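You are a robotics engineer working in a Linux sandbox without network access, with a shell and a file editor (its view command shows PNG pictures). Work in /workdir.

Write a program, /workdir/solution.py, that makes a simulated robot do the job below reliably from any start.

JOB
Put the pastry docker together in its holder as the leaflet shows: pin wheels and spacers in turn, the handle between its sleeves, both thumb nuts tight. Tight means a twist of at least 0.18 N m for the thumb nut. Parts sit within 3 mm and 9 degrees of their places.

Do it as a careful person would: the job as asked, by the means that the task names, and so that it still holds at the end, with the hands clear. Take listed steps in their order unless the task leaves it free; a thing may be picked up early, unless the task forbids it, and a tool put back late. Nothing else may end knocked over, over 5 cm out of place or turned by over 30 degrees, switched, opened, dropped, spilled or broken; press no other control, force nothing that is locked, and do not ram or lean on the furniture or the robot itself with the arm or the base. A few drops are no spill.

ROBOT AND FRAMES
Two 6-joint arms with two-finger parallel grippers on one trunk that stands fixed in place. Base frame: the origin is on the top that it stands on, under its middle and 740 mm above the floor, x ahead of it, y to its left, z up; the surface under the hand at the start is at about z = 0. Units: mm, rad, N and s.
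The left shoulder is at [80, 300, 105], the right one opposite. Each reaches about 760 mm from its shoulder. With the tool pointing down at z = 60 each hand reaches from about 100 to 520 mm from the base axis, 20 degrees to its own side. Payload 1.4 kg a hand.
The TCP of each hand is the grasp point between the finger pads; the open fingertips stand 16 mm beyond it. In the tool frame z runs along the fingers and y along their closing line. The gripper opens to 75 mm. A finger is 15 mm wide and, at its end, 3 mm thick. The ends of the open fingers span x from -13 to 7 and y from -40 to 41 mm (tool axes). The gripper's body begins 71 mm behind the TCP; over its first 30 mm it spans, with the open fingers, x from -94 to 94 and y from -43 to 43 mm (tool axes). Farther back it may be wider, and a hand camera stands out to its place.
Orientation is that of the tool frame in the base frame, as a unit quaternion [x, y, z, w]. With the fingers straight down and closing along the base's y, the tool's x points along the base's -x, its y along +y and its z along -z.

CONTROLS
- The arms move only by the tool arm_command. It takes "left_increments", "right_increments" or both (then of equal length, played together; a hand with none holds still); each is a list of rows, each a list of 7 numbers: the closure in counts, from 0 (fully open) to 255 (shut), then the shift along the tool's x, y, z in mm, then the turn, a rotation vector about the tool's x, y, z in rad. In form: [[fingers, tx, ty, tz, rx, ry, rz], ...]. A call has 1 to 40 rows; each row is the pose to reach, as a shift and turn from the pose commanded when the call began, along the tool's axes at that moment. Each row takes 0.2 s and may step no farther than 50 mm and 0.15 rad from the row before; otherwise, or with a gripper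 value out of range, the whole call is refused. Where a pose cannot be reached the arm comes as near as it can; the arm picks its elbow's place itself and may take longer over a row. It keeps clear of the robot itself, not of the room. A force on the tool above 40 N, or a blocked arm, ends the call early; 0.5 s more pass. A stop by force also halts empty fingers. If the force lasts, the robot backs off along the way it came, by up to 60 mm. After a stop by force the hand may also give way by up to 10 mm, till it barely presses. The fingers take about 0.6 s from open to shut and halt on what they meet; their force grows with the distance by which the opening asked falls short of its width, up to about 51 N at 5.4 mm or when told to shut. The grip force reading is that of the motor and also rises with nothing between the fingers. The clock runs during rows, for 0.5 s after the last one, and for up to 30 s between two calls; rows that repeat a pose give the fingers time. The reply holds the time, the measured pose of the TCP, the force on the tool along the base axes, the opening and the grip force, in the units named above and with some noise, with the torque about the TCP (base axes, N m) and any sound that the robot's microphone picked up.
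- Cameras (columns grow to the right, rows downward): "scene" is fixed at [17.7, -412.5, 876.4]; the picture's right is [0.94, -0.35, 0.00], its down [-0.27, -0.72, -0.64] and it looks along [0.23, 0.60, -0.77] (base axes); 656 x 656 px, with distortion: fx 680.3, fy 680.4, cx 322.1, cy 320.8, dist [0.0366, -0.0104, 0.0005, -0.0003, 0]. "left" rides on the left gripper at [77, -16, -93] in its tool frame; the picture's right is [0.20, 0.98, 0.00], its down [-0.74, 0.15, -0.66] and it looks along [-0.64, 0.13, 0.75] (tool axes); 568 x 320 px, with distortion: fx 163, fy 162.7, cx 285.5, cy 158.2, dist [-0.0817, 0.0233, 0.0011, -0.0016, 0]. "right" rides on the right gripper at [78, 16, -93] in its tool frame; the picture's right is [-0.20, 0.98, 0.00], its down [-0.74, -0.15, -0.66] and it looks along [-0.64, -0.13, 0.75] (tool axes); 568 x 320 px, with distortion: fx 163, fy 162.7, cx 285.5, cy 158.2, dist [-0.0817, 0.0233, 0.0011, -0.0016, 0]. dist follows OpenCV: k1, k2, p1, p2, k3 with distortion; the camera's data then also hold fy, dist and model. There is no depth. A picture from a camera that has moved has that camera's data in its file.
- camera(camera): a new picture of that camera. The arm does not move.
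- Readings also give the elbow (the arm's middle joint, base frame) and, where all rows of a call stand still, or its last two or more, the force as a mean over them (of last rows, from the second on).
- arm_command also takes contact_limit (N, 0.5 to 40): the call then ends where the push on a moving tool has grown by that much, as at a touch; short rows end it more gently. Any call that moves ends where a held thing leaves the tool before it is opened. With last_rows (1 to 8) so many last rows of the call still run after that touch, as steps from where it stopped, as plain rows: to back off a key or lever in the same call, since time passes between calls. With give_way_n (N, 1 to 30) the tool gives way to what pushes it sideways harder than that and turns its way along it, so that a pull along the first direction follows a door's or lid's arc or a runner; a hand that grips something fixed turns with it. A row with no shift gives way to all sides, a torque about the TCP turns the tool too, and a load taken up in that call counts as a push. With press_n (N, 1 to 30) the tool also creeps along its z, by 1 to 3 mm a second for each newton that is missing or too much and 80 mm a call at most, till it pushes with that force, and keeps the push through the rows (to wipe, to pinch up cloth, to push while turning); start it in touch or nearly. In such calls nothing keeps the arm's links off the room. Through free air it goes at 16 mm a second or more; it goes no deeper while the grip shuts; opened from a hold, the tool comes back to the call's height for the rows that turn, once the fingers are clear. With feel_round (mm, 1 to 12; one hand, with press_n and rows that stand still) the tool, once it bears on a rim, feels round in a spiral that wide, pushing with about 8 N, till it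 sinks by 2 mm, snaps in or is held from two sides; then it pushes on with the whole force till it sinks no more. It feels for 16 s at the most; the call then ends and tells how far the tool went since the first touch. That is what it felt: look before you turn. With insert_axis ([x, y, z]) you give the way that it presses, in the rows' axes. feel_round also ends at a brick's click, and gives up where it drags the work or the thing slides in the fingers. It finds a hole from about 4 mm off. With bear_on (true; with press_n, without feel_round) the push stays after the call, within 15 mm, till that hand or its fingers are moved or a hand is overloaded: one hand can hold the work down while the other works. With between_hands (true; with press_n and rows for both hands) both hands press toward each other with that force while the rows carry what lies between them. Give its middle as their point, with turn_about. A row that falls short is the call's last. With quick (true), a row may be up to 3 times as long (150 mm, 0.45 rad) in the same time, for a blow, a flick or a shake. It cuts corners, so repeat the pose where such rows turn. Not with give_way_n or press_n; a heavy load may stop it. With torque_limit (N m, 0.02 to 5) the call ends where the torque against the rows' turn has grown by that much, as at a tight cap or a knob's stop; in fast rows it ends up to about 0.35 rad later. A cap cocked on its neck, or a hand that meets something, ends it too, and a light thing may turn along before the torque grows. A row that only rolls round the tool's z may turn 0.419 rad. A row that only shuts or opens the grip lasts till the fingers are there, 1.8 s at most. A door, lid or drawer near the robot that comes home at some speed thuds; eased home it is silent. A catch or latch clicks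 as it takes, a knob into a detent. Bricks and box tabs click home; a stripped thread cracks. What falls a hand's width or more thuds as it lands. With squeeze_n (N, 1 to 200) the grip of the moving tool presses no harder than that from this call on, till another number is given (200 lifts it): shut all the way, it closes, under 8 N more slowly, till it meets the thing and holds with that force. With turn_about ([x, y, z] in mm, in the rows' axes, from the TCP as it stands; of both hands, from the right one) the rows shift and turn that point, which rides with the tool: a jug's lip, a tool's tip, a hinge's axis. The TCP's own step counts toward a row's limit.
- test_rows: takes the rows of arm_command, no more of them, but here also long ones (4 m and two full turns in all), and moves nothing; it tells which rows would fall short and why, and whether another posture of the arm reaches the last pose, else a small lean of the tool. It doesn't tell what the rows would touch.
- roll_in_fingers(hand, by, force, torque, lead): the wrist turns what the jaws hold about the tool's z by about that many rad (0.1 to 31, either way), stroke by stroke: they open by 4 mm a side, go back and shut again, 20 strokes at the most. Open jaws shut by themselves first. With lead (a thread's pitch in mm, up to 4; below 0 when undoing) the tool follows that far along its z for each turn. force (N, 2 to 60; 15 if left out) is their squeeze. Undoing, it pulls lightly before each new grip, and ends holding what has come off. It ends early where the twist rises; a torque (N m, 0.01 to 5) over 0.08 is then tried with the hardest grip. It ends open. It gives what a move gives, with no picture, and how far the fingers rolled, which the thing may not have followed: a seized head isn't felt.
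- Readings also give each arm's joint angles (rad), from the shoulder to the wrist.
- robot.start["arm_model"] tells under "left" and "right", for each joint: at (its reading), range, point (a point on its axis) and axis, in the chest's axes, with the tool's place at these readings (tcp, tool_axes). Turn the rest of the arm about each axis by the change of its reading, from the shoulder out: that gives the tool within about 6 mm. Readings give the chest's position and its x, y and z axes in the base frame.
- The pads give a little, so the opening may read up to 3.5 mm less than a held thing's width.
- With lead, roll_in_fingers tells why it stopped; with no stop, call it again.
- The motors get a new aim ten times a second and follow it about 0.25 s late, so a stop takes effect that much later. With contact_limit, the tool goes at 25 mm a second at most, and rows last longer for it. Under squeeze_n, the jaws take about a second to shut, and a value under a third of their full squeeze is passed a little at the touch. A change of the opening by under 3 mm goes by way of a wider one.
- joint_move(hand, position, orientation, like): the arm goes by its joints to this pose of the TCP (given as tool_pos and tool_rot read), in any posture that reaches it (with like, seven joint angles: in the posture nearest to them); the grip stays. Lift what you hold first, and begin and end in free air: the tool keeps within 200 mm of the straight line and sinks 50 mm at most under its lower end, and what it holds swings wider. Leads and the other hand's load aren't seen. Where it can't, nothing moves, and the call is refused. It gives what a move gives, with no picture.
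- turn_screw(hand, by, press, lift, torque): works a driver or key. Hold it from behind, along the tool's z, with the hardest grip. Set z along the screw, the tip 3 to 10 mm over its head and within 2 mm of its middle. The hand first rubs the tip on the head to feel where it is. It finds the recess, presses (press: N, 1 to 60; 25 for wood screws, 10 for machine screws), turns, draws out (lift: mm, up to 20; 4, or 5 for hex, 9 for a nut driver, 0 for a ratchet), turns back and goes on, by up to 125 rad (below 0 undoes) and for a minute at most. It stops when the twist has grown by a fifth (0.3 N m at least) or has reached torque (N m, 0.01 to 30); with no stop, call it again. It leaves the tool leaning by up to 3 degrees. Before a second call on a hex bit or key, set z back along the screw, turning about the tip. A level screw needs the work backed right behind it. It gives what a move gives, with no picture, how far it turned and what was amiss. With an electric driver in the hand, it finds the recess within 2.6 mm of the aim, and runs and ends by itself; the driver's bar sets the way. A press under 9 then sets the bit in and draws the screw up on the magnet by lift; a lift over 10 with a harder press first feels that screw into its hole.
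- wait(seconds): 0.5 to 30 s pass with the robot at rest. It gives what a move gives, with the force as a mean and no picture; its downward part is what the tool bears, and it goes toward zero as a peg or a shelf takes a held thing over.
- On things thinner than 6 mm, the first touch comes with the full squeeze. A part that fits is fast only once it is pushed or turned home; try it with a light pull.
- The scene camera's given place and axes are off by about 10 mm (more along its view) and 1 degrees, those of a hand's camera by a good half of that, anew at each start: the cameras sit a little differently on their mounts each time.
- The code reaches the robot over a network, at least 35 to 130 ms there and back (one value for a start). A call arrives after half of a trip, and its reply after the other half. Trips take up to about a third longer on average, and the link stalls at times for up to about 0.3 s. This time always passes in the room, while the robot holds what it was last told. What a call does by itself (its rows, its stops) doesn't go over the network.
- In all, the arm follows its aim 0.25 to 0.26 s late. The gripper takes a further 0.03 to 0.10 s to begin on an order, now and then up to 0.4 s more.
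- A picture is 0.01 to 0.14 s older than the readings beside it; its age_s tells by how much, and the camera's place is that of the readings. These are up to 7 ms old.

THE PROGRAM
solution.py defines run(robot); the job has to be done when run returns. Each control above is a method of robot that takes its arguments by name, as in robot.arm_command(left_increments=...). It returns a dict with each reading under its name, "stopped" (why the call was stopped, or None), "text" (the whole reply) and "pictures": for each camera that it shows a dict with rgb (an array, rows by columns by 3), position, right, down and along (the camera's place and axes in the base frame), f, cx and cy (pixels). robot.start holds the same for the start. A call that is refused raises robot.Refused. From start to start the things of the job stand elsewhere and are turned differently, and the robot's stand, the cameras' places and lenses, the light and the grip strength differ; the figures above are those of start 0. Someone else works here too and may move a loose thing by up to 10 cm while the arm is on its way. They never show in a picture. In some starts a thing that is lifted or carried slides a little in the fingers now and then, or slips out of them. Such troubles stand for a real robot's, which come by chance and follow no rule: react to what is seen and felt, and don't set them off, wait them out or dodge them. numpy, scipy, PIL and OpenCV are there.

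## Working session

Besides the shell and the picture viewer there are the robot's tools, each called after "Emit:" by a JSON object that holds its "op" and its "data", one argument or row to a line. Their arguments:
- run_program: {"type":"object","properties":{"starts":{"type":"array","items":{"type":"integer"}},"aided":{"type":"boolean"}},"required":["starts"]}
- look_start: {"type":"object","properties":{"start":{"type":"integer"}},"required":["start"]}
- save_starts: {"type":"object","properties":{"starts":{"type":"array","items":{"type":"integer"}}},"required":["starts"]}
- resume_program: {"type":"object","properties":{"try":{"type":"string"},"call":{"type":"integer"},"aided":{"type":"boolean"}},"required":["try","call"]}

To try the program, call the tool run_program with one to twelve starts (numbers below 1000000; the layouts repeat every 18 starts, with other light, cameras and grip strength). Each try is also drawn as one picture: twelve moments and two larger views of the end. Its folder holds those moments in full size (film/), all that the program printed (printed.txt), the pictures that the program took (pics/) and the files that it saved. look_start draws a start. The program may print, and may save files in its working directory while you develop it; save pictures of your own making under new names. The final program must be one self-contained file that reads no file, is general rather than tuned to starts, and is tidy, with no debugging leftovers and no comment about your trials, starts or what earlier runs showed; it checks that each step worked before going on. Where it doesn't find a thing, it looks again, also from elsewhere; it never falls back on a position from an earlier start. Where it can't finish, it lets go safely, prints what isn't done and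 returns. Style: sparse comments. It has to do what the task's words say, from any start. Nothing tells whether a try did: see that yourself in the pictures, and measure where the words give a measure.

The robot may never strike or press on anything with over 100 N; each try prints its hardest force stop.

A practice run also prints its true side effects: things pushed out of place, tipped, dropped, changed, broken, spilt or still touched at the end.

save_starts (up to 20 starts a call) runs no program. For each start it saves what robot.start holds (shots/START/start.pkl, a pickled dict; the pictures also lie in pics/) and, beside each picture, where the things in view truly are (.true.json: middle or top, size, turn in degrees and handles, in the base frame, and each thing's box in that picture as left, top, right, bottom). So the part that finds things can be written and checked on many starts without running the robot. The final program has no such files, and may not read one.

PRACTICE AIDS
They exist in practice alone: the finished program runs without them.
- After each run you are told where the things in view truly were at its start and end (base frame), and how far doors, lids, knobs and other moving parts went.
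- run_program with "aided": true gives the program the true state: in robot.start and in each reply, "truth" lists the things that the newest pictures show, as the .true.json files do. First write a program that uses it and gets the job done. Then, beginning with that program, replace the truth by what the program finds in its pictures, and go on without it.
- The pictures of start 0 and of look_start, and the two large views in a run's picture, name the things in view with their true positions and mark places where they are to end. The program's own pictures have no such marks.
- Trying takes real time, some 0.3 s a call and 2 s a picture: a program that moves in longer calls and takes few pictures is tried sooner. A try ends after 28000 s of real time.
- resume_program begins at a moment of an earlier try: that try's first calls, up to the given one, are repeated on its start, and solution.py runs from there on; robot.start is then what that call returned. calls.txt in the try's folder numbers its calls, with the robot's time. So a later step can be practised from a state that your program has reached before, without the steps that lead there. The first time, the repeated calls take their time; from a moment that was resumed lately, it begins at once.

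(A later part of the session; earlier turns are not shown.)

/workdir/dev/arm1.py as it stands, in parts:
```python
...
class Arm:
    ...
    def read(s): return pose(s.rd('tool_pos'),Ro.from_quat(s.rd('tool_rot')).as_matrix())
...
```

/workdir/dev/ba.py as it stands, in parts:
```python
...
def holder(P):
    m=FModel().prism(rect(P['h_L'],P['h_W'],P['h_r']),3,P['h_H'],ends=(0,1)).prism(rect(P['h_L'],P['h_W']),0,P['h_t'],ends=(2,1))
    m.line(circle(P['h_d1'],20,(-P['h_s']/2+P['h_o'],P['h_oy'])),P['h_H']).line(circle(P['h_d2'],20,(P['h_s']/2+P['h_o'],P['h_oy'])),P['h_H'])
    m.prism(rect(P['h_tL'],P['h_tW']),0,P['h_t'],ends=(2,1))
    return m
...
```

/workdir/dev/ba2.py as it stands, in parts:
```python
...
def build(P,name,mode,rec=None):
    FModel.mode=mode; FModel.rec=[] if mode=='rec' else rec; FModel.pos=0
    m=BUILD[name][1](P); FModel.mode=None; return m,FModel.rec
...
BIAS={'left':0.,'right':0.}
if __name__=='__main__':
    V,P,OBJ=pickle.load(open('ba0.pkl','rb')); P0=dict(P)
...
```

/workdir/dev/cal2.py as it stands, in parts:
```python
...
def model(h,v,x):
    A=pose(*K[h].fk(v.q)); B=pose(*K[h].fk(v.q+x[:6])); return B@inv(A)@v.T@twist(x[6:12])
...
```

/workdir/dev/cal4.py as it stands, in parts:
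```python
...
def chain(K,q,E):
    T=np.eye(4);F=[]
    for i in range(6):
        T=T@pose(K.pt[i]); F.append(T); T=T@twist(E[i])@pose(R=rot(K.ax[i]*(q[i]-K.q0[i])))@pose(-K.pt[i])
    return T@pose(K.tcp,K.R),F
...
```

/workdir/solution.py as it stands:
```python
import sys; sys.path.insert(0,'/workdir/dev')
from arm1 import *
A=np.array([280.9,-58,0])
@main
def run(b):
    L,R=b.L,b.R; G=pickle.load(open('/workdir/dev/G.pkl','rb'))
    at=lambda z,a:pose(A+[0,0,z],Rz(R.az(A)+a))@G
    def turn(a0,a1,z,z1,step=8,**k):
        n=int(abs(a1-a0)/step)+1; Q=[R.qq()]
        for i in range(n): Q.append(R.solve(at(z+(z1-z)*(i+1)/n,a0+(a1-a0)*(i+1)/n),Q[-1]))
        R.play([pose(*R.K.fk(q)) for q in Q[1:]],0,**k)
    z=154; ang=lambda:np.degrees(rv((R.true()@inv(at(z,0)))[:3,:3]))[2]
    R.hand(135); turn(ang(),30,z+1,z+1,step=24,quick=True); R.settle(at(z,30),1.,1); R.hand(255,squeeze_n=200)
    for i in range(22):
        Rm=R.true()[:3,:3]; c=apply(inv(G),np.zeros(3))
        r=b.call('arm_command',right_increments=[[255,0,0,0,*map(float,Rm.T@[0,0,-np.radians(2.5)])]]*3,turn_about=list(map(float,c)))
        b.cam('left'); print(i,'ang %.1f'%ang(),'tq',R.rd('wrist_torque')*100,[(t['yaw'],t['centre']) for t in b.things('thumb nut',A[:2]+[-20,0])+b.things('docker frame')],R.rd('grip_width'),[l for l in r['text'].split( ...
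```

View /workdir/v/a.png

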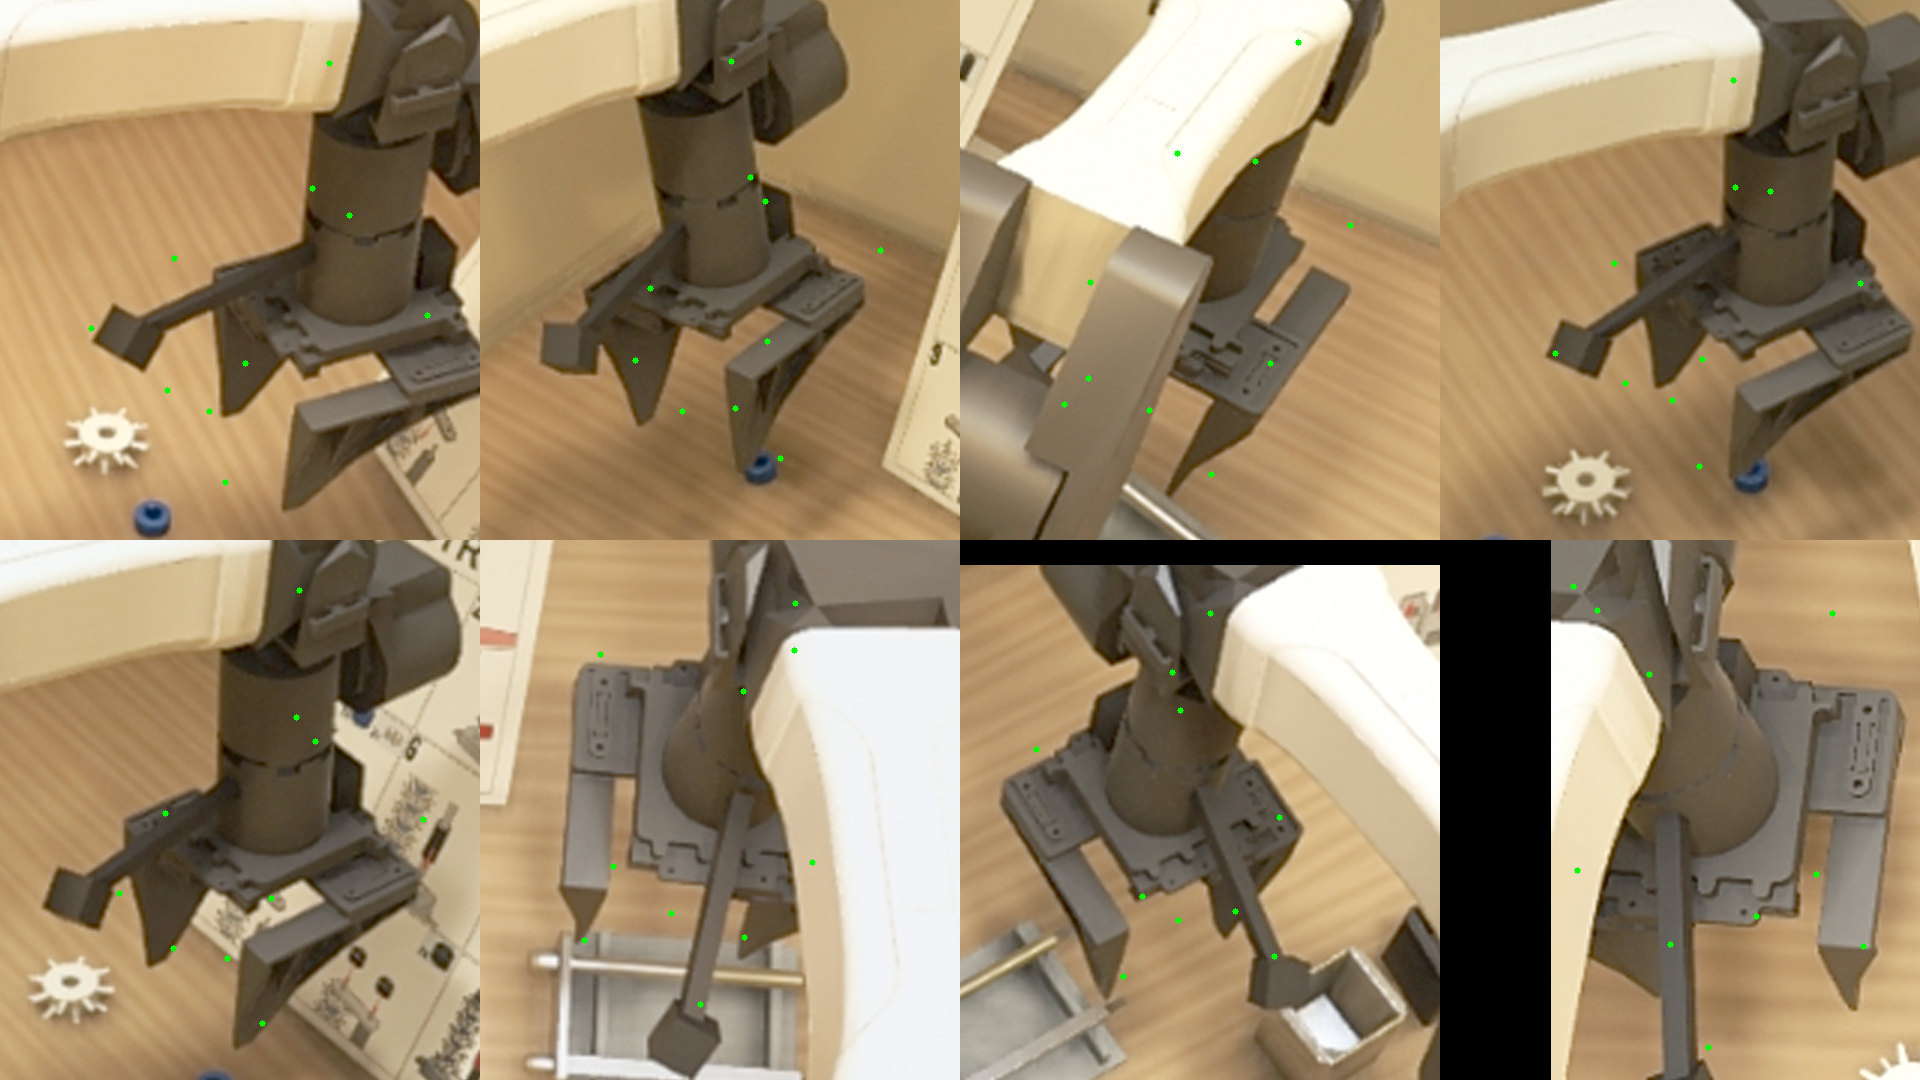

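```bash
mkdir -p /workdir/src && cd /workdir/src && cat > a_geometry.py <<'E'
"""Puts the pastry docker together in its holder. Lengths are in mm, poses are 4x4 matrices."""
import itertools

import cv2
import numpy as np
from scipy.spatial import ConvexHull
from scipy.spatial.transform import Rotation

X, Y, Z = range(3)
DEG = np.pi / 180
DOWN = np.diag([-1.0, 1, -1, 1])
inv = np.linalg.inv
norm = np.linalg.norm


class Setback(Exception):
    """A step that did not work and may be tried again."""


# Geometry

def shift(x=0.0, y=0.0, z=0.0):
    offset = np.stack(np.broadcast_arrays(x, y, z), -1)
    pose = np.zeros(offset.shape[:-1] + (4, 4)) + np.eye(4)
    pose[..., :3, 3] = offset
    return pose


def spin(axis, angle):
    pose = np.zeros(np.shape(angle) + (4, 4)) + np.eye(4)
    i, j = (axis + 1) % 3, (axis + 2) % 3
    pose[..., i, i] = pose[..., j, j] = np.cos(angle)
    pose[..., j, i] = np.sin(angle)
    pose[..., i, j] = -pose[..., j, i]
    return pose


def twist(motion):
    pose = shift(*motion[:3])
    pose[:3, :3] = Rotation.from_rotvec(motion[3:]).as_matrix()
    return pose


def untwist(pose):
    turn = Rotation.from_matrix(pose[..., :3, :3]).as_rotvec()
    return np.concatenate([pose[..., :3, 3], turn], -1)


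def apply(pose, points):
    points = np.asarray(points, float)
    origin = pose[..., :3, 3] if points.ndim == 1 else pose[..., None, :3, 3]
    return points @ np.swapaxes(pose[..., :3, :3], -1, -2) + origin


def adjoint(pose):
    turn = pose[:3, :3]
    return np.block([[turn, np.cross(pose[:3, 3], turn.T).T], [np.zeros((3, 3)), turn]])


def heading(pose):
    return np.arctan2(pose[1, 0], pose[0, 0])


def apart(one, other):
    return norm(one[:2, 3] - other[:2, 3])


def grid(*axes):
    return np.array(list(itertools.product(*axes)), float).T


def block(x, y, top, radius=0.0, length=0.0, width=0.0, yaw=0.0, slope=0.0):
    """An obstacle on the table: a rectangle grown by radius, whose sides recede by slope."""
    return [x, y, top, radius, length / 2, width / 2, yaw, slope]


def clearance(balls, radii, blocks):
    """The least gap between each set of balls and the blocks."""
    gap = np.full(balls.shape[:-1], 60, np.float32)
    bx, by, bz = np.moveaxis(balls.astype(np.float32), -1, 0)
    ceiling = bz - radii - 60
    for x, y, top, radius, length, width, yaw, slope in blocks:
        near = ceiling < top
        dx, dy, z = bx[near] - x, by[near] - y, bz[near]
        along = np.abs(dx * np.cos(yaw) + dy * np.sin(yaw)) - length
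        across = np.abs(dy * np.cos(yaw) - dx * np.sin(yaw)) - width
        side = np.hypot(np.maximum(along, 0), np.maximum(across, 0))
        side += np.minimum(np.maximum(along, across), 0) + slope * z - radius
        distance = np.hypot(np.maximum(side, 0), np.maximum(z - top, 0))
        distance += np.minimum(np.maximum(side, z - top), 0)
        gap[near] = np.minimum(gap[near], distance - np.broadcast_to(radii, near.shape)[near])
    return gap.min(-1)
E
cat > b_arm.py <<'E'


# The arms

class Chain:
    """An arm's kinematics. A posture is six joint angles, zero with the tool straight down."""

    AXES = (Z, Y, Y, Y, X, Z)
    REST = np.array([0, 0, 1, 1, 1, 0]) * np.pi / 2

    def __init__(self, model, chest):
        joints = np.flatnonzero(norm(model["axis"], axis=1))
        moved, points, signs = shift(*chest), [], []
        for joint, rest, rest_axis in zip(joints, self.REST, self.AXES):
            point, axis = np.array(model["point"][joint]), np.array(model["axis"][joint])
            points.append(apply(moved, point))
            signs.append(np.sign(moved[rest_axis, :3] @ axis))
            turn = twist(np.r_[0, 0, 0, axis * (rest - model["at"][joint])])
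            moved = moved @ shift(*point) @ turn @ shift(*-point)
        points[4] = points[5] = np.array([points[5][X], points[5][Y], points[4][Z]])
        self.base = points[0]
        self.links = np.diff(points, axis=0, prepend=0)
        self.links[1:, Y] = 0
        self.flange = shift(*(apply(moved, model["tcp"]) - points[5])) @ DOWN
        self.low, self.high = np.sort((np.array(model["range"])[joints].T - self.REST) * signs, 0)

    def frames(self, posture):
        frame, frames = np.eye(4), []
        for joint, axis in enumerate(self.AXES):
            frame = frame @ shift(*self.links[joint]) @ spin(axis, posture[..., joint])
            frames.append(frame)
        return frames

    def tool(self, posture):
        return self.frames(posture)[-1] @ self.flange

    def solve(self, tool):
        """The elbow-up posture for each tool pose, NaN where it is too far."""
        wrist = tool @ inv(self.flange)
        x, y, z = np.moveaxis(wrist[..., :3, 3] - self.base, -1, 0)
        swing = np.arctan2(y, x)
        turn = spin(Z, -swing) @ wrist
        pitch = np.arctan2(turn[..., 0, 2], turn[..., 2, 2])
        lean = -np.arcsin(np.clip(turn[..., 1, 2], -1, 1))
        roll = np.arctan2(turn[..., 1, 0], turn[..., 1, 1])
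        rise, upper, fore, drop = self.links[1:5, Z] + 1j * self.links[1:5, X]
        span = z + 1j * np.hypot(x, y) - rise - drop * np.exp(1j * pitch)
        cosine = (abs(span) ** 2 - abs(upper) ** 2 - abs(fore) ** 2) / (2 * abs(upper * fore))
        elbow = np.arccos(np.where(abs(cosine) < 1, cosine, np.nan)) - np.angle(fore / upper)
        shoulder = np.angle(span) - np.angle(upper + fore * np.exp(1j * elbow))
        return np.stack([swing, shoulder, elbow, pitch - shoulder - elbow, lean, roll], -1)

    def margin(self, posture):
        gap = np.minimum(posture - self.low, self.high - posture).min(-1)
        return np.nan_to_num(gap, nan=-1)


def hand_balls(opening, camera):
    """Balls (x, y, z, radius) in the tool frame that fill the fingers, the palm and the camera."""
    balls = []
    for z, radius, back in ((13, 2, 5), (5, 2.5, -4), (-5, 3.2, -13), (-16, 5, -22),
                            (-29, 7.5, -33), (-43, 10, -50), (-57, 13, -74)):
        for x in np.linspace(7 - radius, back, int((7 - back) / (5 + radius)) + 1):
            balls += [[x, side * (opening / 2 + radius), z, radius] for side in (-1, 1)]
    balls += [[x, y, -75, 11] for x, y in grid(np.linspace(-84, -4, 6), range(-34, 35, 17)).T]
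    balls += [[-44, 0, z, 32] for z in (-105, -140)]
    balls += [[*point, 9] for point in np.linspace([0, 0, -112], camera, 5)[:-1]]
    return np.array(balls + [[*(camera + [5, 0, -6]), 21]])


class Arm:
    """Moves one arm in true coordinates, by way of its calibration."""

    def __init__(self, robot, side):
        self.robot, self.side = robot, side
        self.reply = robot.start
        self.chain = Chain(robot.start["arm_model"][side], robot.start["chest position"])
        self.outward = np.sign(self.chain.base[Y])
        self.drawn_mount = inv(self.read_pose) @ camera_pose(robot.start["pictures"][side])
        self.errors = np.zeros(17)
        self.local = np.eye(4)
        self.closure = 0
        self.load = None

    def reading(self, name):
        return np.array(self.reply[f"{self.side}_{name}"])

    @property
    def read_pose(self):
        turn = Rotation.from_quat(self.reading("tool_rot")).as_rotvec()
        return twist(np.r_[self.reading("tool_pos"), turn])

    @property
    def posture(self):
        return self.chain.solve(self.read_pose)

    @property
    def opening(self):
        return float(self.reading("grip_width"))

    @property
    def mount(self):
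        return self.drawn_mount @ twist(self.errors[11:])

    @property
    def stand(self):
        base = shift(*self.chain.base)
        return base @ twist(np.r_[self.errors[6:11], 0]) @ inv(base)

    def tool(self, posture=None):
        posture = self.posture if posture is None else posture
        return self.local @ self.stand @ self.chain.tool(posture + self.errors[:6])

    def solve(self, tool):
        return self.chain.solve(inv(self.local @ self.stand) @ tool) - self.errors[:6]

    def camera(self, posture):
        """The camera's pose, and how each calibration error moves it, in its own axes."""
        stand = self.stand
        frames = [stand @ frame for frame in self.chain.frames(posture + self.errors[:6])]
        pose = frames[-1] @ self.chain.flange @ self.mount
        back = inv(pose)
        joints = [adjoint(back @ frame)[:, 3 + axis] for frame, axis in zip(frames, Chain.AXES)]
        footing = adjoint(back @ stand @ shift(*self.chain.base))[:, :5]
        return pose, np.hstack([np.transpose(joints), footing, np.eye(6)])

    def gap(self, postures, blocks, opening, load=None):
        """The room that arm, hand and load have at each posture; negative if out of range."""
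        usable = self.chain.margin(postures) > 0.02
        gaps = np.full(usable.shape, -50.0)
        frames = self.chain.frames(postures[usable] + self.errors[:6])
        frames = [self.local @ self.stand @ frame for frame in frames]
        hand = hand_balls(opening, self.drawn_mount[:3, 3])
        hand = hand if load is None else np.vstack([hand, load])
        balls = apply(frames[5] @ self.chain.flange, hand[:, :3])
        upper = apply(frames[1], np.outer([0, 0.25, 0.5, 0.75], self.chain.links[2]))
        fore = apply(frames[2], np.outer(np.linspace(0, 1, 6), self.chain.links[3]))
        wrist = apply(frames[4], [[0, 0, 0], [55, 0, 0]])
        own = norm(balls[:, :, None] - upper[:, None], axis=-1) - hand[:, 3, None] - 50
        gaps[usable] = np.min([
            clearance(balls, hand[:, 3], blocks + [block(*self.chain.base[:2], 130, 55)]),
            clearance(np.hstack([fore, wrist]), 42, blocks),
            own.min((1, 2), initial=60)], 0)
        return gaps

    def steps(self, start, goal, length=35, angle=0.125):
        """Postures along the straight way in joint space, without the start."""
        tools = self.chain.tool(np.linspace(start, goal, 9))
        motion = untwist(inv(tools[:-1]) @ tools[1:]) * 8
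        count = max(norm(motion[:, :3], axis=1).max() / length,
                    norm(motion[:, 3:], axis=1).max() / angle)
        return np.linspace(start, goal, int(count) + 2)[1:]

    def route(self, goal, blocks, opening):
        """Corner postures of a free way to the goal."""
        start = self.posture
        load = None if self.load is None else self.load.balls()
        ends = self.gap(np.array([start, goal]), blocks, opening, load)

        def free(one, other):
            way = self.steps(one, other, 9, 0.07)
            spare = [end - 1.5 + np.abs(way - posture).max(1) * 25
                     for end, posture in zip(ends, (start, goal))]
            return np.all(self.gap(way, blocks, opening, load) > np.minimum(14, np.min(spare, 0)))

        if free(start, goal):
            return [goal]
        random = np.random.default_rng(0)
        vias = start + (goal - start) * random.uniform(-0.1, 1.1, (600, 1))
        vias += random.normal([0, -0.2, 0, 0, 0, 0], [0.25, 0.3, 0.3, 0.3, 0.25, 0.4], (600, 6))
        vias = vias[self.gap(vias, blocks, opening, load) > 20]
        heads, tails = [], []
        for via in sorted(vias, key=lambda via: norm(via - start) + norm(via - goal))[:120]:
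            head, tail = free(start, via), free(via, goal)
            if head and tail:
                return [via, goal]
            heads += [via] * int(head)
            tails += [via] * int(tail)
        for head, tail in itertools.product(heads[:15], tails[:15]):
            if free(head, tail):
                return [head, tail, goal]
        raise Setback("no free way")

    def command(self, motions, **options):
        rows = [[self.closure, *motion] for motion in np.asarray(motions, float).tolist()]
        try:
            self.reply = self.robot.arm_command(**{f"{self.side}_increments": rows}, **options)
        except self.robot.Refused as refusal:
            raise Setback(f"a move was refused: {refusal}") from refusal
        return self.reply["stopped"]

    def follow(self, postures, **options):
        if np.isnan(postures).any():
            raise Setback("out of reach")
        for first in range(0, len(postures), 24):
            tools = self.chain.tool(np.array(postures[first:first + 24]))
            if self.command(untwist(inv(self.read_pose) @ tools), **options):
                return self.reply["stopped"]
        return None

    def travel(self, goal, blocks, opening=None):
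        way = [self.posture]
        for corner in self.route(goal, blocks, max(self.opening, opening or 0)):
            way += [*self.steps(way[-1], corner), corner]
        if opening is not None:
            self.closure = closure(opening)
        stopped = self.follow(way[1:])
        self.local = np.eye(4)
        if stopped or np.abs(self.posture - goal).max() > 0.12:
            raise Setback(f"the arm was held up: {stopped}")


def closure(opening):
    return int(np.clip((75 - opening) * 3.4, 0, 255))


def camera_pose(picture):
    axes = np.transpose([picture["right"], picture["down"], picture["along"]])
    return twist(np.r_[picture["position"], Rotation.from_matrix(axes).as_rotvec()])
E
cat a_geometry.py b_arm.py > /workdir/dev/sol.py; cd /workdir/dev; cat > t1.py <<'E'
import pickle,time
from sol import *
np.set_printoptions(precision=3,suppress=True,linewidth=200)
class R: pass
for s in range(18):
    r=R(); r.start=pickle.load(open(f'../shots/{s}/start.pkl','rb'))
    for h in('left','right'):
        a=Arm(r,h); c=a.chain
        if s==0: print(c.links,c.flange,c.low,c.high,a.drawn_mount)
        q=np.array(r.start[h+'_joint angles'])[[0,1,3,4,5,6]]-c.REST
        print(s,h,a.reading('tool_pos'),np.abs(a.posture)-np.abs(q),np.abs(c.tool(a.posture)-a.read_pose).max().round(4),c.flange[:3,3],a.drawn_mount[:3,3])
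E
python3 t1.py
```

```text
[[ 60.1   300.     64.1  ]
 [ 20.      0.     40.9  ]
 [ -0.003   0.    264.032]
 [244.972   0.     60.062]
 [ -0.004   0.    -74.065]
 [  0.      0.      0.   ]] [[  -1.       0.       0.     -43.984]
 [   0.       1.       0.      -0.003]
 [   0.       0.      -1.    -166.274]
 [   0.       0.       0.       1.   ]] [-3.019 -1.536 -1.536 -3.107 -1.536 -2.059] [ 2.583  2.059  1.484 -0.035  1.536  2.059] [[  0.204  -0.738  -0.643  78.231]
 [  0.979   0.155   0.133 -15.73 ]
 [  0.001  -0.656   0.754 -93.269]
 [  0.      0.      0.      1.   ]]
0 left [398.  297.9 135.8] [ 0.001 -0.001 -0.002 -0.     0.     0.001] 0.0 [ -43.984   -0.003 -166.274] [ 78.231 -15.73  -93.269]
[[  60.1   -300.      64.1  ]
 [  20.       0.      40.9  ]
 [   0.026    0.     264.014]
 [ 244.98     0.      60.036]
 [   0.026    0.     -73.983]
 [   0.       0.       0.   ]] [[  -1.       0.       0.     -44.009]
 [   0.       1.       0.       0.036]
 [   0.       0.      -1.    -166.351]
 [   0.       0.       0.       1.   ]] [-2.583 -1.536 -1.536 -3.107 -1.536 -2.059] [ 3.019  2.059  1.484 -0.035  1.536  2.059] [[ -0.2    -0.738  -0.644  78.238]
 [  0.98   -0.15   -0.132  15.664]
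 [  0.001  -0.658   0.753 -93.725]
 [  0.      0.      0.      1.   ]]
0 right [ 397.  -298.2  130.9] [-0.001 -0.001 -0.001  0.     0.     0.001] 0.0 [ -44.009    0.036 -166.351] [ 78.238  15.664 -93.725]
1 left [396.9 297.8 132.8] [ 0.001  0.     0.001 -0.001  0.     0.001] 0.0 [ -44.059   -0.023 -166.312] [ 77.091 -15.42  -93.178]
1 right [ 398.4 -297.8  131.1] [ 0.001 -0.002 -0.002  0.002  0.     0.001] 0.0 [ -44.011    0.002 -166.34 ] [ 78.4    17.556 -92.744]
2 left [399.3 298.2 119.4] [-0.001 -0.001 -0.001 -0.     0.    -0.001] 0.0 [ -43.976    0.006 -166.31 ] [ 78.108 -16.759 -93.303]
2 right [ 399.4 -297.7  130.5] [ 0.001 -0.003 -0.003  0.002  0.     0.001] 0.0 [ -44.022    0.024 -166.28 ] [ 77.784  15.016 -93.466]
3 left [398.7 297.8 131.6] [-0.001  0.    -0.001  0.     0.     0.001] 0.0 [ -44.049   -0.01  -166.342] [ 77.848 -17.217 -93.287]
3 right [ 399.3 -297.8  130.6] [ 0.001 -0.001 -0.001  0.001  0.     0.001] 0.0 [ -44.031   -0.039 -166.338] [ 76.47   14.919 -93.401]
4 left [399.5 297.9 108.9] [ 0.    -0.001 -0.    -0.001  0.     0.   ] 0.0 [ -43.968   -0.064 -166.352] [ 77.489 -16.917 -93.356]
4 right [ 398.1 -297.8  130.5] [ 0.001  0.001 -0.     0.001  0.     0.001] 0.0 [ -44.051    0.056 -166.341] [ 76.442  14.821 -93.594]
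5 left [399.  298.  131.5] [ 0.001 -0.    -0.    -0.001  0.     0.001] 0.0 [ -44.079   -0.008 -166.296] [ 76.759 -16.033 -93.376]
5 right [ 398.4 -297.9  130.8] [ 0.001 -0.001  0.001 -0.     0.    -0.001] 0.0 [ -44.004   -0.021 -166.271] [ 70.759  15.904 -86.478]
6 left [398.6 297.3 128.6] [ 0.    -0.001 -0.001  0.001  0.     0.002] 0.0 [ -44.001    0.004 -166.283] [ 77.061 -17.019 -93.441]
6 right [ 397.8 -297.9  130.8] [ 0.001  0.001  0.002 -0.001  0.    -0.001] 0.0 [ -43.994    0.088 -166.332] [ 76.35   15.782 -93.416]
7 left [398.7 297.6 123.6] [-0.    -0.001 -0.001  0.001  0.    -0.   ] 0.0 [ -44.001   -0.024 -166.383] [ 77.061 -16.818 -93.242]
7 right [ 398.  -297.7  131. ] [ 0.001 -0.002 -0.002  0.001  0.     0.001] 0.0 [ -43.982    0.05  -166.285] [ 76.245  15.82  -93.19 ]
8 left [398.6 298.1 121.4] [-0.    -0.002 -0.002  0.002  0.    -0.   ] 0.0 [ -44.009    0.037 -166.341] [ 78.059 -15.816 -93.25 ]
8 right [ 397.3 -298.3  131.1] [ 0.002  0.    -0.001 -0.001  0.    -0.002] 0.0 [ -43.945   -0.071 -166.292] [ 78.626  15.46  -93.426]
9 left [398.5 298.2 134.7] [-0.001 -0.001 -0.001  0.    -0.    -0.001] 0.0 [ -43.99     0.001 -166.253] [ 76.29  -15.494 -93.206]
9 right [ 397.  -298.6  132.2] [ 0.001  0.001  0.002 -0.002  0.    -0.001] 0.0 [ -43.991   -0.071 -166.263] [ 78.895  17.856 -91.816]
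10 left [399.4 297.8 118.9] [-0.001 -0.     0.001 -0.001  0.    -0.001] 0.0 [ -43.984    0.045 -166.268] [ 78.741 -16.472 -93.309]
10 right [ 398.1 -298.1  131.1] [ 0.     0.001  0.001 -0.001  0.001 -0.   ] 0.0 [ -43.952    0.019 -166.24 ] [ 78.501  14.687 -93.073]
11 left [398.4 297.8 134.8] [-0.     0.001 -0.001  0.001  0.001 -0.   ] 0.0 [ -43.926    0.025 -166.258] [ 78.145 -15.903 -93.262]
11 right [ 397.2 -298.6  131.2] [ 0.     0.001  0.003 -0.001 -0.     0.   ] 0.0 [ -43.989    0.018 -166.363] [ 78.806  16.043 -93.386]
12 left [399.2 297.7 120.3] [ 0.    -0.001 -0.003  0.004  0.     0.   ] 0.0 [ -43.991    0.002 -166.336] [ 77.887 -16.53  -93.493]
12 right [ 397.7 -297.9  130.9] [ 0.    -0.    -0.002  0.001  0.    -0.001] 0.0 [ -43.991   -0.02  -166.344] [ 77.09   14.924 -93.37 ]
13 left [397.  297.7 131.7] [-0.001  0.001 -0.001 -0.     0.    -0.001] 0.0 [ -44.044    0.017 -166.285] [ 76.893 -16.021 -93.277]
13 right [ 397.7 -298.   130.9] [ 0.001 -0.    -0.002  0.001  0.     0.001] 0.0 [ -43.922    0.05  -166.287] [ 77.269  17.078 -93.466]
14 left [399.1 297.8 130.7] [ 0.002  0.001  0.002  0.     0.    -0.   ] 0.0 [ -43.946    0.013 -166.354] [ 78.327 -16.073 -93.351]
14 right [ 399.2 -297.9  130.4] [ 0.001 -0.001 -0.002  0.002 -0.    -0.   ] 0.0 [ -44.011   -0.024 -166.251] [ 77.795  15.22  -93.668]
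15 left [398.6 297.9 131.5] [-0.    -0.001 -0.001  0.001  0.    -0.   ] 0.0 [ -43.951   -0.018 -166.242] [ 78.375 -15.46  -93.395]
15 right [ 399.  -297.8  130.8] [ 0.001 -0.001 -0.003  0.003  0.     0.001] 0.0 [ -44.038    0.024 -166.296] [ 78.872  16.115 -93.611]
16 left [399.  298.1 123.4] [ 0.001  0.001  0.001 -0.001  0.     0.001] 0.0 [ -44.072    0.061 -166.237] [ 78.162 -17.129 -93.179]
16 right [ 397.4 -297.8  131.1] [-0.001  0.001  0.001 -0.002  0.    -0.001] 0.0 [ -44.01     0.005 -166.35 ] [ 76.874  14.674 -93.235]
17 left [158.6 539.9 131.9] [ 0.     0.001 -0.001 -0.001 -0.002  0.   ] 0.0 [ -43.975   -0.077 -166.249] [ 78.142 -16.742 -93.226]
17 right [ 399.2 -298.3  131.1] [-0.001 -0.001  0.002 -0.001  0.001  0.001] 0.0 [ -43.969   -0.051 -166.251] [ 77.356  14.725 -93.281]
```

```bash
cd /workdir/src && python3 - <<'E'
s=open('b_arm.py').read()
s=s.replace('''        self.low, self.high = np.sort((np.array(model["range"])[joints].T - self.REST) * signs, 0)
''','''        self.joints, self.signs = joints, np.array(signs)
        self.low, self.high = np.sort(self.posture(np.transpose(model["range"])), 0)

    def posture(self, readings):
        return (readings[..., self.joints] - self.REST) * self.signs
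''')
s=s.replace('''    @property
    def read_pose(self):
        turn = Rotation.from_quat(self.reading("tool_rot")).as_rotvec()
        return twist(np.r_[self.reading("tool_pos"), turn])

    @property
    def posture(self):
        return self.chain.solve(self.read_pose)
''','''    @property
    def posture(self):
        return self.chain.posture(self.reading("joint angles"))

    @property
    def read_pose(self):
        return self.chain.tool(self.posture)
''')
s=s.replace('''    def margin(self, posture):''','''    def stance(self, swing, reach, height, tilt, lean=0, roll=0):
        """The posture with the wrist at this place about the base; angles in degrees."""
        wrist = shift(*self.base[:2]) @ spin(Z, swing * DEG) @ shift(reach, 0, height)
        turn = spin(Y, -tilt * DEG) @ spin(X, lean * DEG) @ spin(Z, roll * DEG)
        return self.solve(wrist @ turn @ self.flange)

    def margin(self, posture):''')
open('b_arm.py','w').write(s)
E
cat > /workdir/build.sh <<'E'
#!/bin/bash
# usage: build.sh [tail.py]   -> dev/sol.py always; solution.py = sources (+ harness + tail)
cd /workdir; cat src/[a-z]_*.py > dev/sol.py
if [ "$1" = final ]; then cp dev/sol.py solution.py; elif [ -n "$1" ]; then cat dev/sol.py dev/harness.py $1 > solution.py; fi
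E
chmod +x /workdir/build.sh; /workdir/build.sh; cd /workdir/dev; cat > t1.py <<'E'
import pickle,time
from sol import *
np.set_printoptions(precision=2,suppress=True,linewidth=200)
class R: pass
r=R(); r.start=pickle.load(open(f'../shots/12/start.pkl','rb'))
a=Arm(r,'left'); c=a.chain
print(r.start['left_tool_rot'],r.start['left_joint angles'],r.start['pictures']['left']['right'].tolist())
for st in[(0,260,350,20,25,90),(0,260,350,20,-25,90),(0,260,350,20,25,-90),(0,260,350,20,-25,-90),(0,260,330,15,20,90),(0,260,300,10,20,90),(0,220,330,15,0,0),(0,300,330,15,0,0),(0,300,310,10,0,0),(0,300,350,30,0,45),(0,300,370,25,0,45),(0,380,330,20,20,80),(0,200,350,20,20,80)]:
    q=c.stance(*st); T=c.tool(q); C=T@a.mount; hb=hand_balls(75,a.mount[:3,3]); P=apply(T,hb[:,:3])
    print(st,q,c.margin(q).round(2),'tcp',T[:3,3],'cam',C[:3,3],'along',C[:3,2],'up',-C[:3,1],'low',(P[:,2]-hb[:,3]).min().round(),'far',(P[:,0]+hb[:,3]).max().round())
print(len(hb))
B=[block(0,0,900,55),block(0,0,0,0,3000,3000)]+[block(300+i,100,20,10) for i in range(25)]
Q=np.tile(q,(1000,1)); t=time.time(); g=a.gap(Q,B,75); print(time.time()-t,g[0]); t=time.time(); g=a.gap(Q[:40],B,75); print(time.time()-t,g[0])
E
OMP_NUM_THREADS=1 python3 t1.py
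```

```text
[-0.001, 1.0, -0.001, 0.004] [0.005, 0.429, 0.0, 1.319, 1.388, 1.569, 0.007] [-0.2028, 0.9793, -0.0019]
(0, 260, 350, 20, 25, 90) [ 0.   -0.12  0.15 -0.38  0.44  1.57] 0.35 tcp [378.02 330.63 190.87] cam [376.19 220.8  244.77] along [ 0.02  0.9  -0.43] up [ 0.45 -0.39 -0.8 ] low 162.0 far 422.0
(0, 260, 350, 20, -25, 90) [ 0.   -0.12  0.15 -0.38 -0.44  1.57] 0.35 tcp [365.3  190.03 225.81] cam [340.96 158.72 341.55] along [ 0.2   0.27 -0.94] up [ 0.24 -0.95 -0.22] low 201.0 far 419.0
(0, 260, 350, 20, 25, -90) [ 0.   -0.12  0.15 -0.38  0.44 -1.57] 0.35 tcp [365.3  410.37 225.81] cam [309.55 441.68 330.12] along [ 0.45 -0.27 -0.85] up [-0.04  0.95 -0.32] low 201.0 far 419.0
(0, 260, 350, 20, -25, -90) [ 0.   -0.12  0.15 -0.38 -0.44 -1.57] 0.35 tcp [378.02 269.77 190.87] cam [344.78 379.6  233.34] along [ 0.27 -0.9  -0.34] up [ 0.17  0.39 -0.9 ] low 162.0 far 422.0
(0, 260, 330, 15, 20, 90) [-0.   -0.11  0.22 -0.37  0.35  1.57] 0.33 tcp [364.45 315.75 164.49] cam [364.89 210.81 227.4 ] along [-0.    0.86 -0.51] up [ 0.37 -0.47 -0.8 ] low 139.0 far 412.0
(0, 260, 300, 10, 20, 90) [-0.   -0.09  0.32 -0.4   0.35  1.57] 0.36 tcp [349.85 315.75 131.25] cam [355.78 210.81 193.88] along [-0.05  0.86 -0.5 ] up [ 0.3  -0.47 -0.83] low 109.0 far 403.0
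(0, 220, 330, 15, 0, 0) [ 0.   -0.26  0.34 -0.34 -0.    0.  ] 0.3 tcp [280.66 300.2  157.95] cam [181.41 283.49 227.51] along [ 0.82  0.13 -0.56] up [-0.54 -0.15 -0.83] low 142.0 far 353.0
(0, 300, 330, 15, 0, 0) [ 0.    0.04  0.07 -0.37 -0.    0.  ] 0.34 tcp [360.66 300.2  157.95] cam [261.41 283.49 227.51] along [ 0.82  0.13 -0.56] up [-0.54 -0.15 -0.83] low 142.0 far 433.0
(0, 300, 310, 10, 0, 0) [ 0.    0.06  0.13 -0.36 -0.    0.  ] 0.32 tcp [345.66 300.2  138.55] cam [252.85 283.49 216.5 ] along [ 0.76  0.13 -0.63] up [-0.61 -0.15 -0.78] low 123.0 far 426.0
(0, 300, 350, 30, 0, 45) [ 0.   -0.02  0.08 -0.59 -0.    0.79] 0.55 tcp [416.33 269.09 190.39] cam [332.44 202.22 249.21] along [ 0.69  0.55 -0.47] up [-0.03 -0.63 -0.78] low 161.0 far 477.0
(0, 300, 370, 25, 0, 45) [ 0.    0.02 -0.05 -0.4  -0.    0.79] 0.37 tcp [402.2  269.09 206.1 ] cam [323.76 202.22 272.01] along [ 0.65  0.55 -0.53] up [-0.1  -0.63 -0.77] low 179.0 far 471.0
(0, 380, 330, 20, 20, 80) [ 0.    0.33 -0.27 -0.41  0.35  1.4 ] 0.38 tcp [491.45 316.38 166.58] cam [473.67 209.83 224.03] along [ 0.15  0.88 -0.46] up [ 0.32 -0.48 -0.82] low 140.0 far 537.0
(0, 200, 350, 20, 20, 80) [ 0.   -0.34  0.32 -0.33  0.35  1.4 ] 0.29 tcp [311.45 316.38 186.58] cam [293.67 209.83 244.03] along [ 0.15  0.88 -0.46] up [ 0.32 -0.48 -0.82] low 160.0 far 357.0
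81
0.1636061668395996 60.0
0.01965951919555664 60.0
```

```bash
cd /workdir; df -h . | tail -1; du -sh runs; cat > dev/harness.py <<'E'


# ---- development harness (not part of the final program)
import pickle, time, traceback, sys, os
np.set_printoptions(precision=1, suppress=True, linewidth=200)
cv2.setNumThreads(1)
class Logged:
    def __init__(s, robot):
        s.robot, s.start, s.Refused = robot, robot.start, robot.Refused
        s.log = [('start', {}, s.strip(robot.start))]; s.last = robot.start; s.truth = robot.start.get('truth')
    def strip(s, r):
        r = dict(r)
        if r.get('pictures'): r['pictures'] = {k: {a: b for a, b in p.items() if a != 'rgb'} for k, p in r['pictures'].items()}
        return r
    def __getattr__(s, name):
        if name.startswith('__'): raise AttributeError(name)
        def call(**k):
            try: r = getattr(s.robot, name)(**k)
            except s.Refused as e:
                s.log.append((name, k, {'refused': str(e)})); raise
            s.log.append((name, k, s.strip(r)))
            if 'left_tool_pos' in r: s.last = r
            return r
        return call
    def save(s): pickle.dump(s.log, open('log.pkl', 'wb'))
def logged(f):
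    def run(robot):
        r = Logged(robot)
        try: f(r)
        finally: r.save()
    return run
E
cat > dev/d1.py <<'E'

SURVEY = [(85, 250, 350, 20, -25, 90), (55, 300, 330, 15, -25, 90), (20, 230, 360, 25, -30, 80), (-15, 310, 330, 20, -20, 95), (-45, 260, 350, 20, -25, 90),
          (-50, 330, 350, 30, 0, 40), (-70, 220, 330, 15, 0, 0), (-35, 190, 300, 5, 0, 0), (0, 210, 330, 15, 0, 0), (35, 200, 300, 5, 0, 0), (70, 220, 330, 15, 0, 0),
          (55, 260, 350, 20, 25, -90), (20, 300, 330, 15, 25, -90), (-15, 230, 360, 25, 30, -80), (-45, 330, 330, 20, 20, -95), (-68, 300, 350, 20, 25, -90)]
@logged
def run(robot):
    arms = [Arm(robot, s) for s in ('left', 'right')]
    fixed = [block(0, 0, 900, 30), block(0, 0, 70, 60), block(990, 0, 900, 0, 1000, 3000, slope=.25)]
    def blocks(a, low=100):
        o = [b for b in arms if b is not a][0]; p = o.tool()[:3, 3]; b = o.chain.base; d = p - b
        return fixed + [block(0, 0, low, 0, 3000, 3000), block(*(b + p)[:2] / 2, 900, 110, norm(d[:2]), 0, np.arctan2(d[1], d[0]))]
    def park(a): a.travel(a.chain.stance(80 * a.outward, 230, 330, 15), blocks(a, 85))
    seen = {}
    def shot(a):
        r = robot.camera(camera=a.side)
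        for t in r['truth']: seen[t['name'], *np.round(np.array(t['centre']) / 20)] = t
    park(arms[0]); rng = np.random.default_rng(int(robot.start['left_tool_pos'][2] * 10))
    for a in arms[::-1]:
        s = a.outward
        for i, (sw, r, h, t, l, ro) in enumerate(SURVEY):
            try: a.travel(a.chain.stance(sw * s, r, h, t, l * s, ro * s), blocks(a), 75 if i < 8 else 30); shot(a)
            except Setback as e: print(a.side, i, e)
        things = [t for t in seen.values() if t['name'] in ('pin wheel', 'spacer ring', 'long sleeve', 'thumb nut', 'cheek plate', 'docker frame', 'docker handle')]
        things.sort(key=lambda t: np.arctan2(*(np.array(t['centre']) - a.chain.base)[1::-1]) * s)
        n = 0
        for t in things:
            P = np.array(t['centre'], float); d = P - a.chain.base; az = np.arctan2(d[1], d[0])
            if rng.random() < .35 and 'frame' not in t['name']: continue
            for k in range(30):
                T = shift(P[0], P[1], rng.choice([80, 80, 80, 190])) @ spin(Z, az + rng.uniform(-1.3, 1.3)) @ spin(Y, -rng.uniform(0, .55)) @ DOWN
                q = a.solve(T)
                if a.gap(q[None], blocks(a, 55), 50)[0] > 8:
                    try: a.travel(q, blocks(a, 55), 50); shot(a); n += 1
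                    except Setback as e: print(a.side, t['name'], e)
                    break
        print(a.side, n, robot.last['time']); a.travel(a.chain.stance(80 * a.outward, 230, 330, 15), blocks(a, 55))
E
./build.sh dev/d1.py
```

```text
/dev/vda        252G  3.1G   79G   4% /
414M	runs
```

Emit:
{"op": "run_program", "data": {
  "starts": [0,1],
  "aided": true
}}

```text
start 0: the program ran to its end; ended at 129 s after 93 calls; force stops 0; side effects: none; picture: runs/022_start0/film.png
truly, at the start (base frame, mm): docker frame middle [436.0, -133.0, 24.0], turned -166.0 degrees; pin wheel middle [204.0, 301.0, 7.0], turned 81.0 degrees; spacer ring middle [158.0, 79.0, 6.0], turned 11.0 degrees; pin wheel middle [190.0, 418.0, 7.0], turned 96.0 degrees; spacer ring middle [430.0, 74.0, 6.0], turned 5.0 degrees; pin wheel middle [195.0, 501.0, 7.0], turned 175.0 degrees; spacer ring middle [202.0, 221.0, 6.0], turned 117.0 degrees; pin wheel middle [373.0, 453.0, 7.0], turned 157.0 degrees; spacer ring middle [374.0, 379.0, 6.0], turned -115.0 degrees; pin wheel middle [299.0, 344.0, 7.0], turned -176.0 degrees; long sleeve middle [383.0, 162.0, 24.0], turned -84.0 degrees; long sleeve middle [357.0, 104.0, 24.0], turned 107.0 degrees; docker handle middle [163.0, -10.0, 12.0], turned 14.0 degrees; cheek plate middle [366.0, 251.0, 16.0], turned -86.0 degrees; thumb nut middle [440.0, 170.0, 7.0], turned 52.0 degrees; thumb nut middle [295.0, 47.0, 7.0], turned 59.0 degrees
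truly, at the end (base frame, mm): docker frame middle [436.0, -133.0, 24.0], turned -166.0 degrees; pin wheel middle [204.0, 301.0, 7.0], turned 81.0 degrees; spacer ring middle [158.0, 79.0, 6.0], turned 11.0 degrees; pin wheel middle [190.0, 418.0, 7.0], turned 96.0 degrees; spacer ring middle [430.0, 74.0, 6.0], turned 5.0 degrees; pin wheel middle [195.0, 501.0, 7.0], turned 175.0 degrees; spacer ring middle [202.0, 221.0, 6.0], turned 117.0 degrees; pin wheel middle [373.0, 453.0, 7.0], turned 157.0 degrees; spacer ring middle [374.0, 379.0, 6.0], turned -115.0 degrees; pin wheel middle [299.0, 344.0, 7.0], turned -176.0 degrees; long sleeve middle [383.0, 162.0, 24.0], turned -84.0 degrees; long sleeve middle [357.0, 104.0, 24.0], turned 107.0 degrees; docker handle middle [163.0, -10.0, 12.0], turned 14.0 degrees; cheek plate middle [366.0, 251.0, 16.0], turned -86.0 degrees; thumb nut middle [440.0, 170.0, 7.0], turned 52.0 degrees; thumb nut middle [295.0, 47.0, 7.0], turned 59.0 degrees
right 4 60.5
left 8 127.5

start 1: the program ran to its end; ended at 139 s after 99 calls; force stops 0; side effects: none; picture: runs/022_start1/film.png
truly, at the start (base frame, mm): docker frame middle [328.0, -9.0, 24.0], turned -161.0 degrees; pin wheel middle [170.0, 414.0, 7.0], turned 74.0 degrees; spacer ring middle [149.0, 240.0, 6.0], turned 79.0 degrees; pin wheel middle [116.0, 559.0, 7.0], turned 140.0 degrees; spacer ring middle [391.0, 267.0, 6.0], turned 27.0 degrees; pin wheel middle [219.0, 640.0, 7.0], turned 109.0 degrees; spacer ring middle [248.0, 437.0, 6.0], turned -106.0 degrees; pin wheel middle [209.0, 558.0, 7.0], turned -179.0 degrees; spacer ring middle [369.0, 475.0, 6.0], turned -102.0 degrees; pin wheel middle [346.0, 555.0, 7.0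], turned 82.0 degrees; long sleeve middle [259.0, 163.0, 24.0], turned 127.0 degrees; long sleeve middle [436.0, 216.0, 24.0], turned -137.0 degrees; docker handle middle [119.0, 45.0, 12.0], turned -59.0 degrees; cheek plate middle [324.0, 399.0, 16.0], turned -77.0 degrees; thumb nut middle [289.0, 298.0, 7.0], turned 69.0 degrees; thumb nut middle [378.0, 208.0, 7.0], turned 64.0 degrees
truly, at the end (base frame, mm): docker frame middle [328.0, -9.0, 24.0], turned -161.0 degrees; pin wheel middle [170.0, 414.0, 7.0], turned 74.0 degrees; pin wheel middle [116.0, 559.0, 7.0], turned 140.0 degrees; spacer ring middle [391.0, 267.0, 6.0], turned 27.0 degrees; pin wheel middle [219.0, 640.0, 7.0], turned 109.0 degrees; spacer ring middle [248.0, 437.0, 6.0], turned -106.0 degrees; pin wheel middle [209.0, 558.0, 7.0], turned -179.0 degrees; spacer ring middle [369.0, 475.0, 6.0], turned -102.0 degrees; pin wheel middle [346.0, 555.0, 7.0], turned 82.0 degrees; long sleeve middle [259.0, 163.0, 24.0], turned 127.0 degrees; long sleeve middle [436.0, 216.0, 24.0], turned -137.0 degrees; docker handle middle [119.0, 45.0, 12.0], turned -59.0 degrees; cheek plate middle [324.0, 399.0, 16.0], turned -77.0 degrees; thumb nut middle [289.0, 298.0, 7.0], turned 69.0 degrees; thumb nut middle [378.0, 208.0, 7.0], turned 64.0 degrees; tin rack middle [202.0, -500.0, 15.0], turned -90.0 degrees
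right 3 56.8
left 12 136.5
```

```bash
cd /workdir; cat > dev/mont.py <<'E'
import sys,cv2,numpy as np,glob,os
def mont(ims,out,cols=2,k=1.5,labels=None):
    o=[]
    for i,im in enumerate(ims):
        im=cv2.resize(im,None,fx=k,fy=k,interpolation=cv2.INTER_CUBIC if k>1 else cv2.INTER_AREA) if k!=1 else im.copy()
        if labels: cv2.putText(im,str(labels[i]),(5,20),0,.6,(255,0,255),2)
        o.append(im)
    H=max(i.shape[0] for i in o);W=max(i.shape[1] for i in o)
    o=[np.pad(i,((0,H-i.shape[0]),(0,W-i.shape[1]),(0,0))) for i in o]
    while len(o)%cols: o.append(o[0]*0)
    cv2.imwrite(out,np.vstack([np.hstack(o[i:i+cols]) for i in range(0,len(o),cols)]))
def rundir(a):
    r,_,s=str(a).partition('.'); return sorted(glob.glob(f'/workdir/runs/{int(r):03d}_start{s or "*"}'))[0]
if __name__=='__main__':
    run=rundir(sys.argv[1]); cols=int(sys.argv[2]); k=float(sys.argv[3])
    crop=None; a=sys.argv[4:]
    if a and ',' in a[0]: crop=list(map(int,a[0].split(','))); a=a[1:]
    f=[]
    for x in a:
        if '-' in x:
            lo,hi=map(int,x.split('-')); f+=[g for g in sorted(glob.glob(run+'/pics/*.png'),key=lambda g:int(os.path.basename(g).split('_')[0])) if lo<=int(os.path.basename(g).split('_')[0])<=hi]
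        else: f+=glob.glob(run+f'/pics/{int(x):03d}_*.png')
    ims=[cv2.imread(x) for x in f]
    if crop: ims=[i[crop[1]:crop[3],crop[0]:crop[2]] for i in ims]
    mont(ims,'/workdir/v/a.png',cols,k,[os.path.basename(x)[:-4] for x in f])
E
python3 dev/mont.py 22.0 4 .8 1-78; ls -la --time-style=full-iso runs/022_start0/pics/00[0-4]*.png runs/022_start1/pics/00[0-4]*.png runs/022_start?/log.pkl
```

```text
-rw-r--r-- 1 agent agent 364390 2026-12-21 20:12:42.688364458 +0000 runs/022_start0/log.pkl
-rw-r--r-- 1 agent agent 248573 1970-01-01 00:00:00.000000000 +0000 runs/022_start0/pics/000_left.png
-rw-r--r-- 1 agent agent 256951 1970-01-01 00:00:00.000000000 +0000 runs/022_start0/pics/000_right.png
-rw-r--r-- 1 agent agent 583452 1970-01-01 00:00:00.000000000 +0000 runs/022_start0/pics/000_scene.png
-rw-r--r-- 1 agent agent 387510 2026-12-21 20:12:58.712365283 +0000 runs/022_start1/log.pkl
-rw-r--r-- 1 agent agent 241235 1970-01-01 00:00:00.000000000 +0000 runs/022_start1/pics/000_left.png
-rw-r--r-- 1 agent agent 236435 1970-01-01 00:00:00.000000000 +0000 runs/022_start1/pics/000_right.png
-rw-r--r-- 1 agent agent 602450 1970-01-01 00:00:00.000000000 +0000 runs/022_start1/pics/000_scene.png
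```

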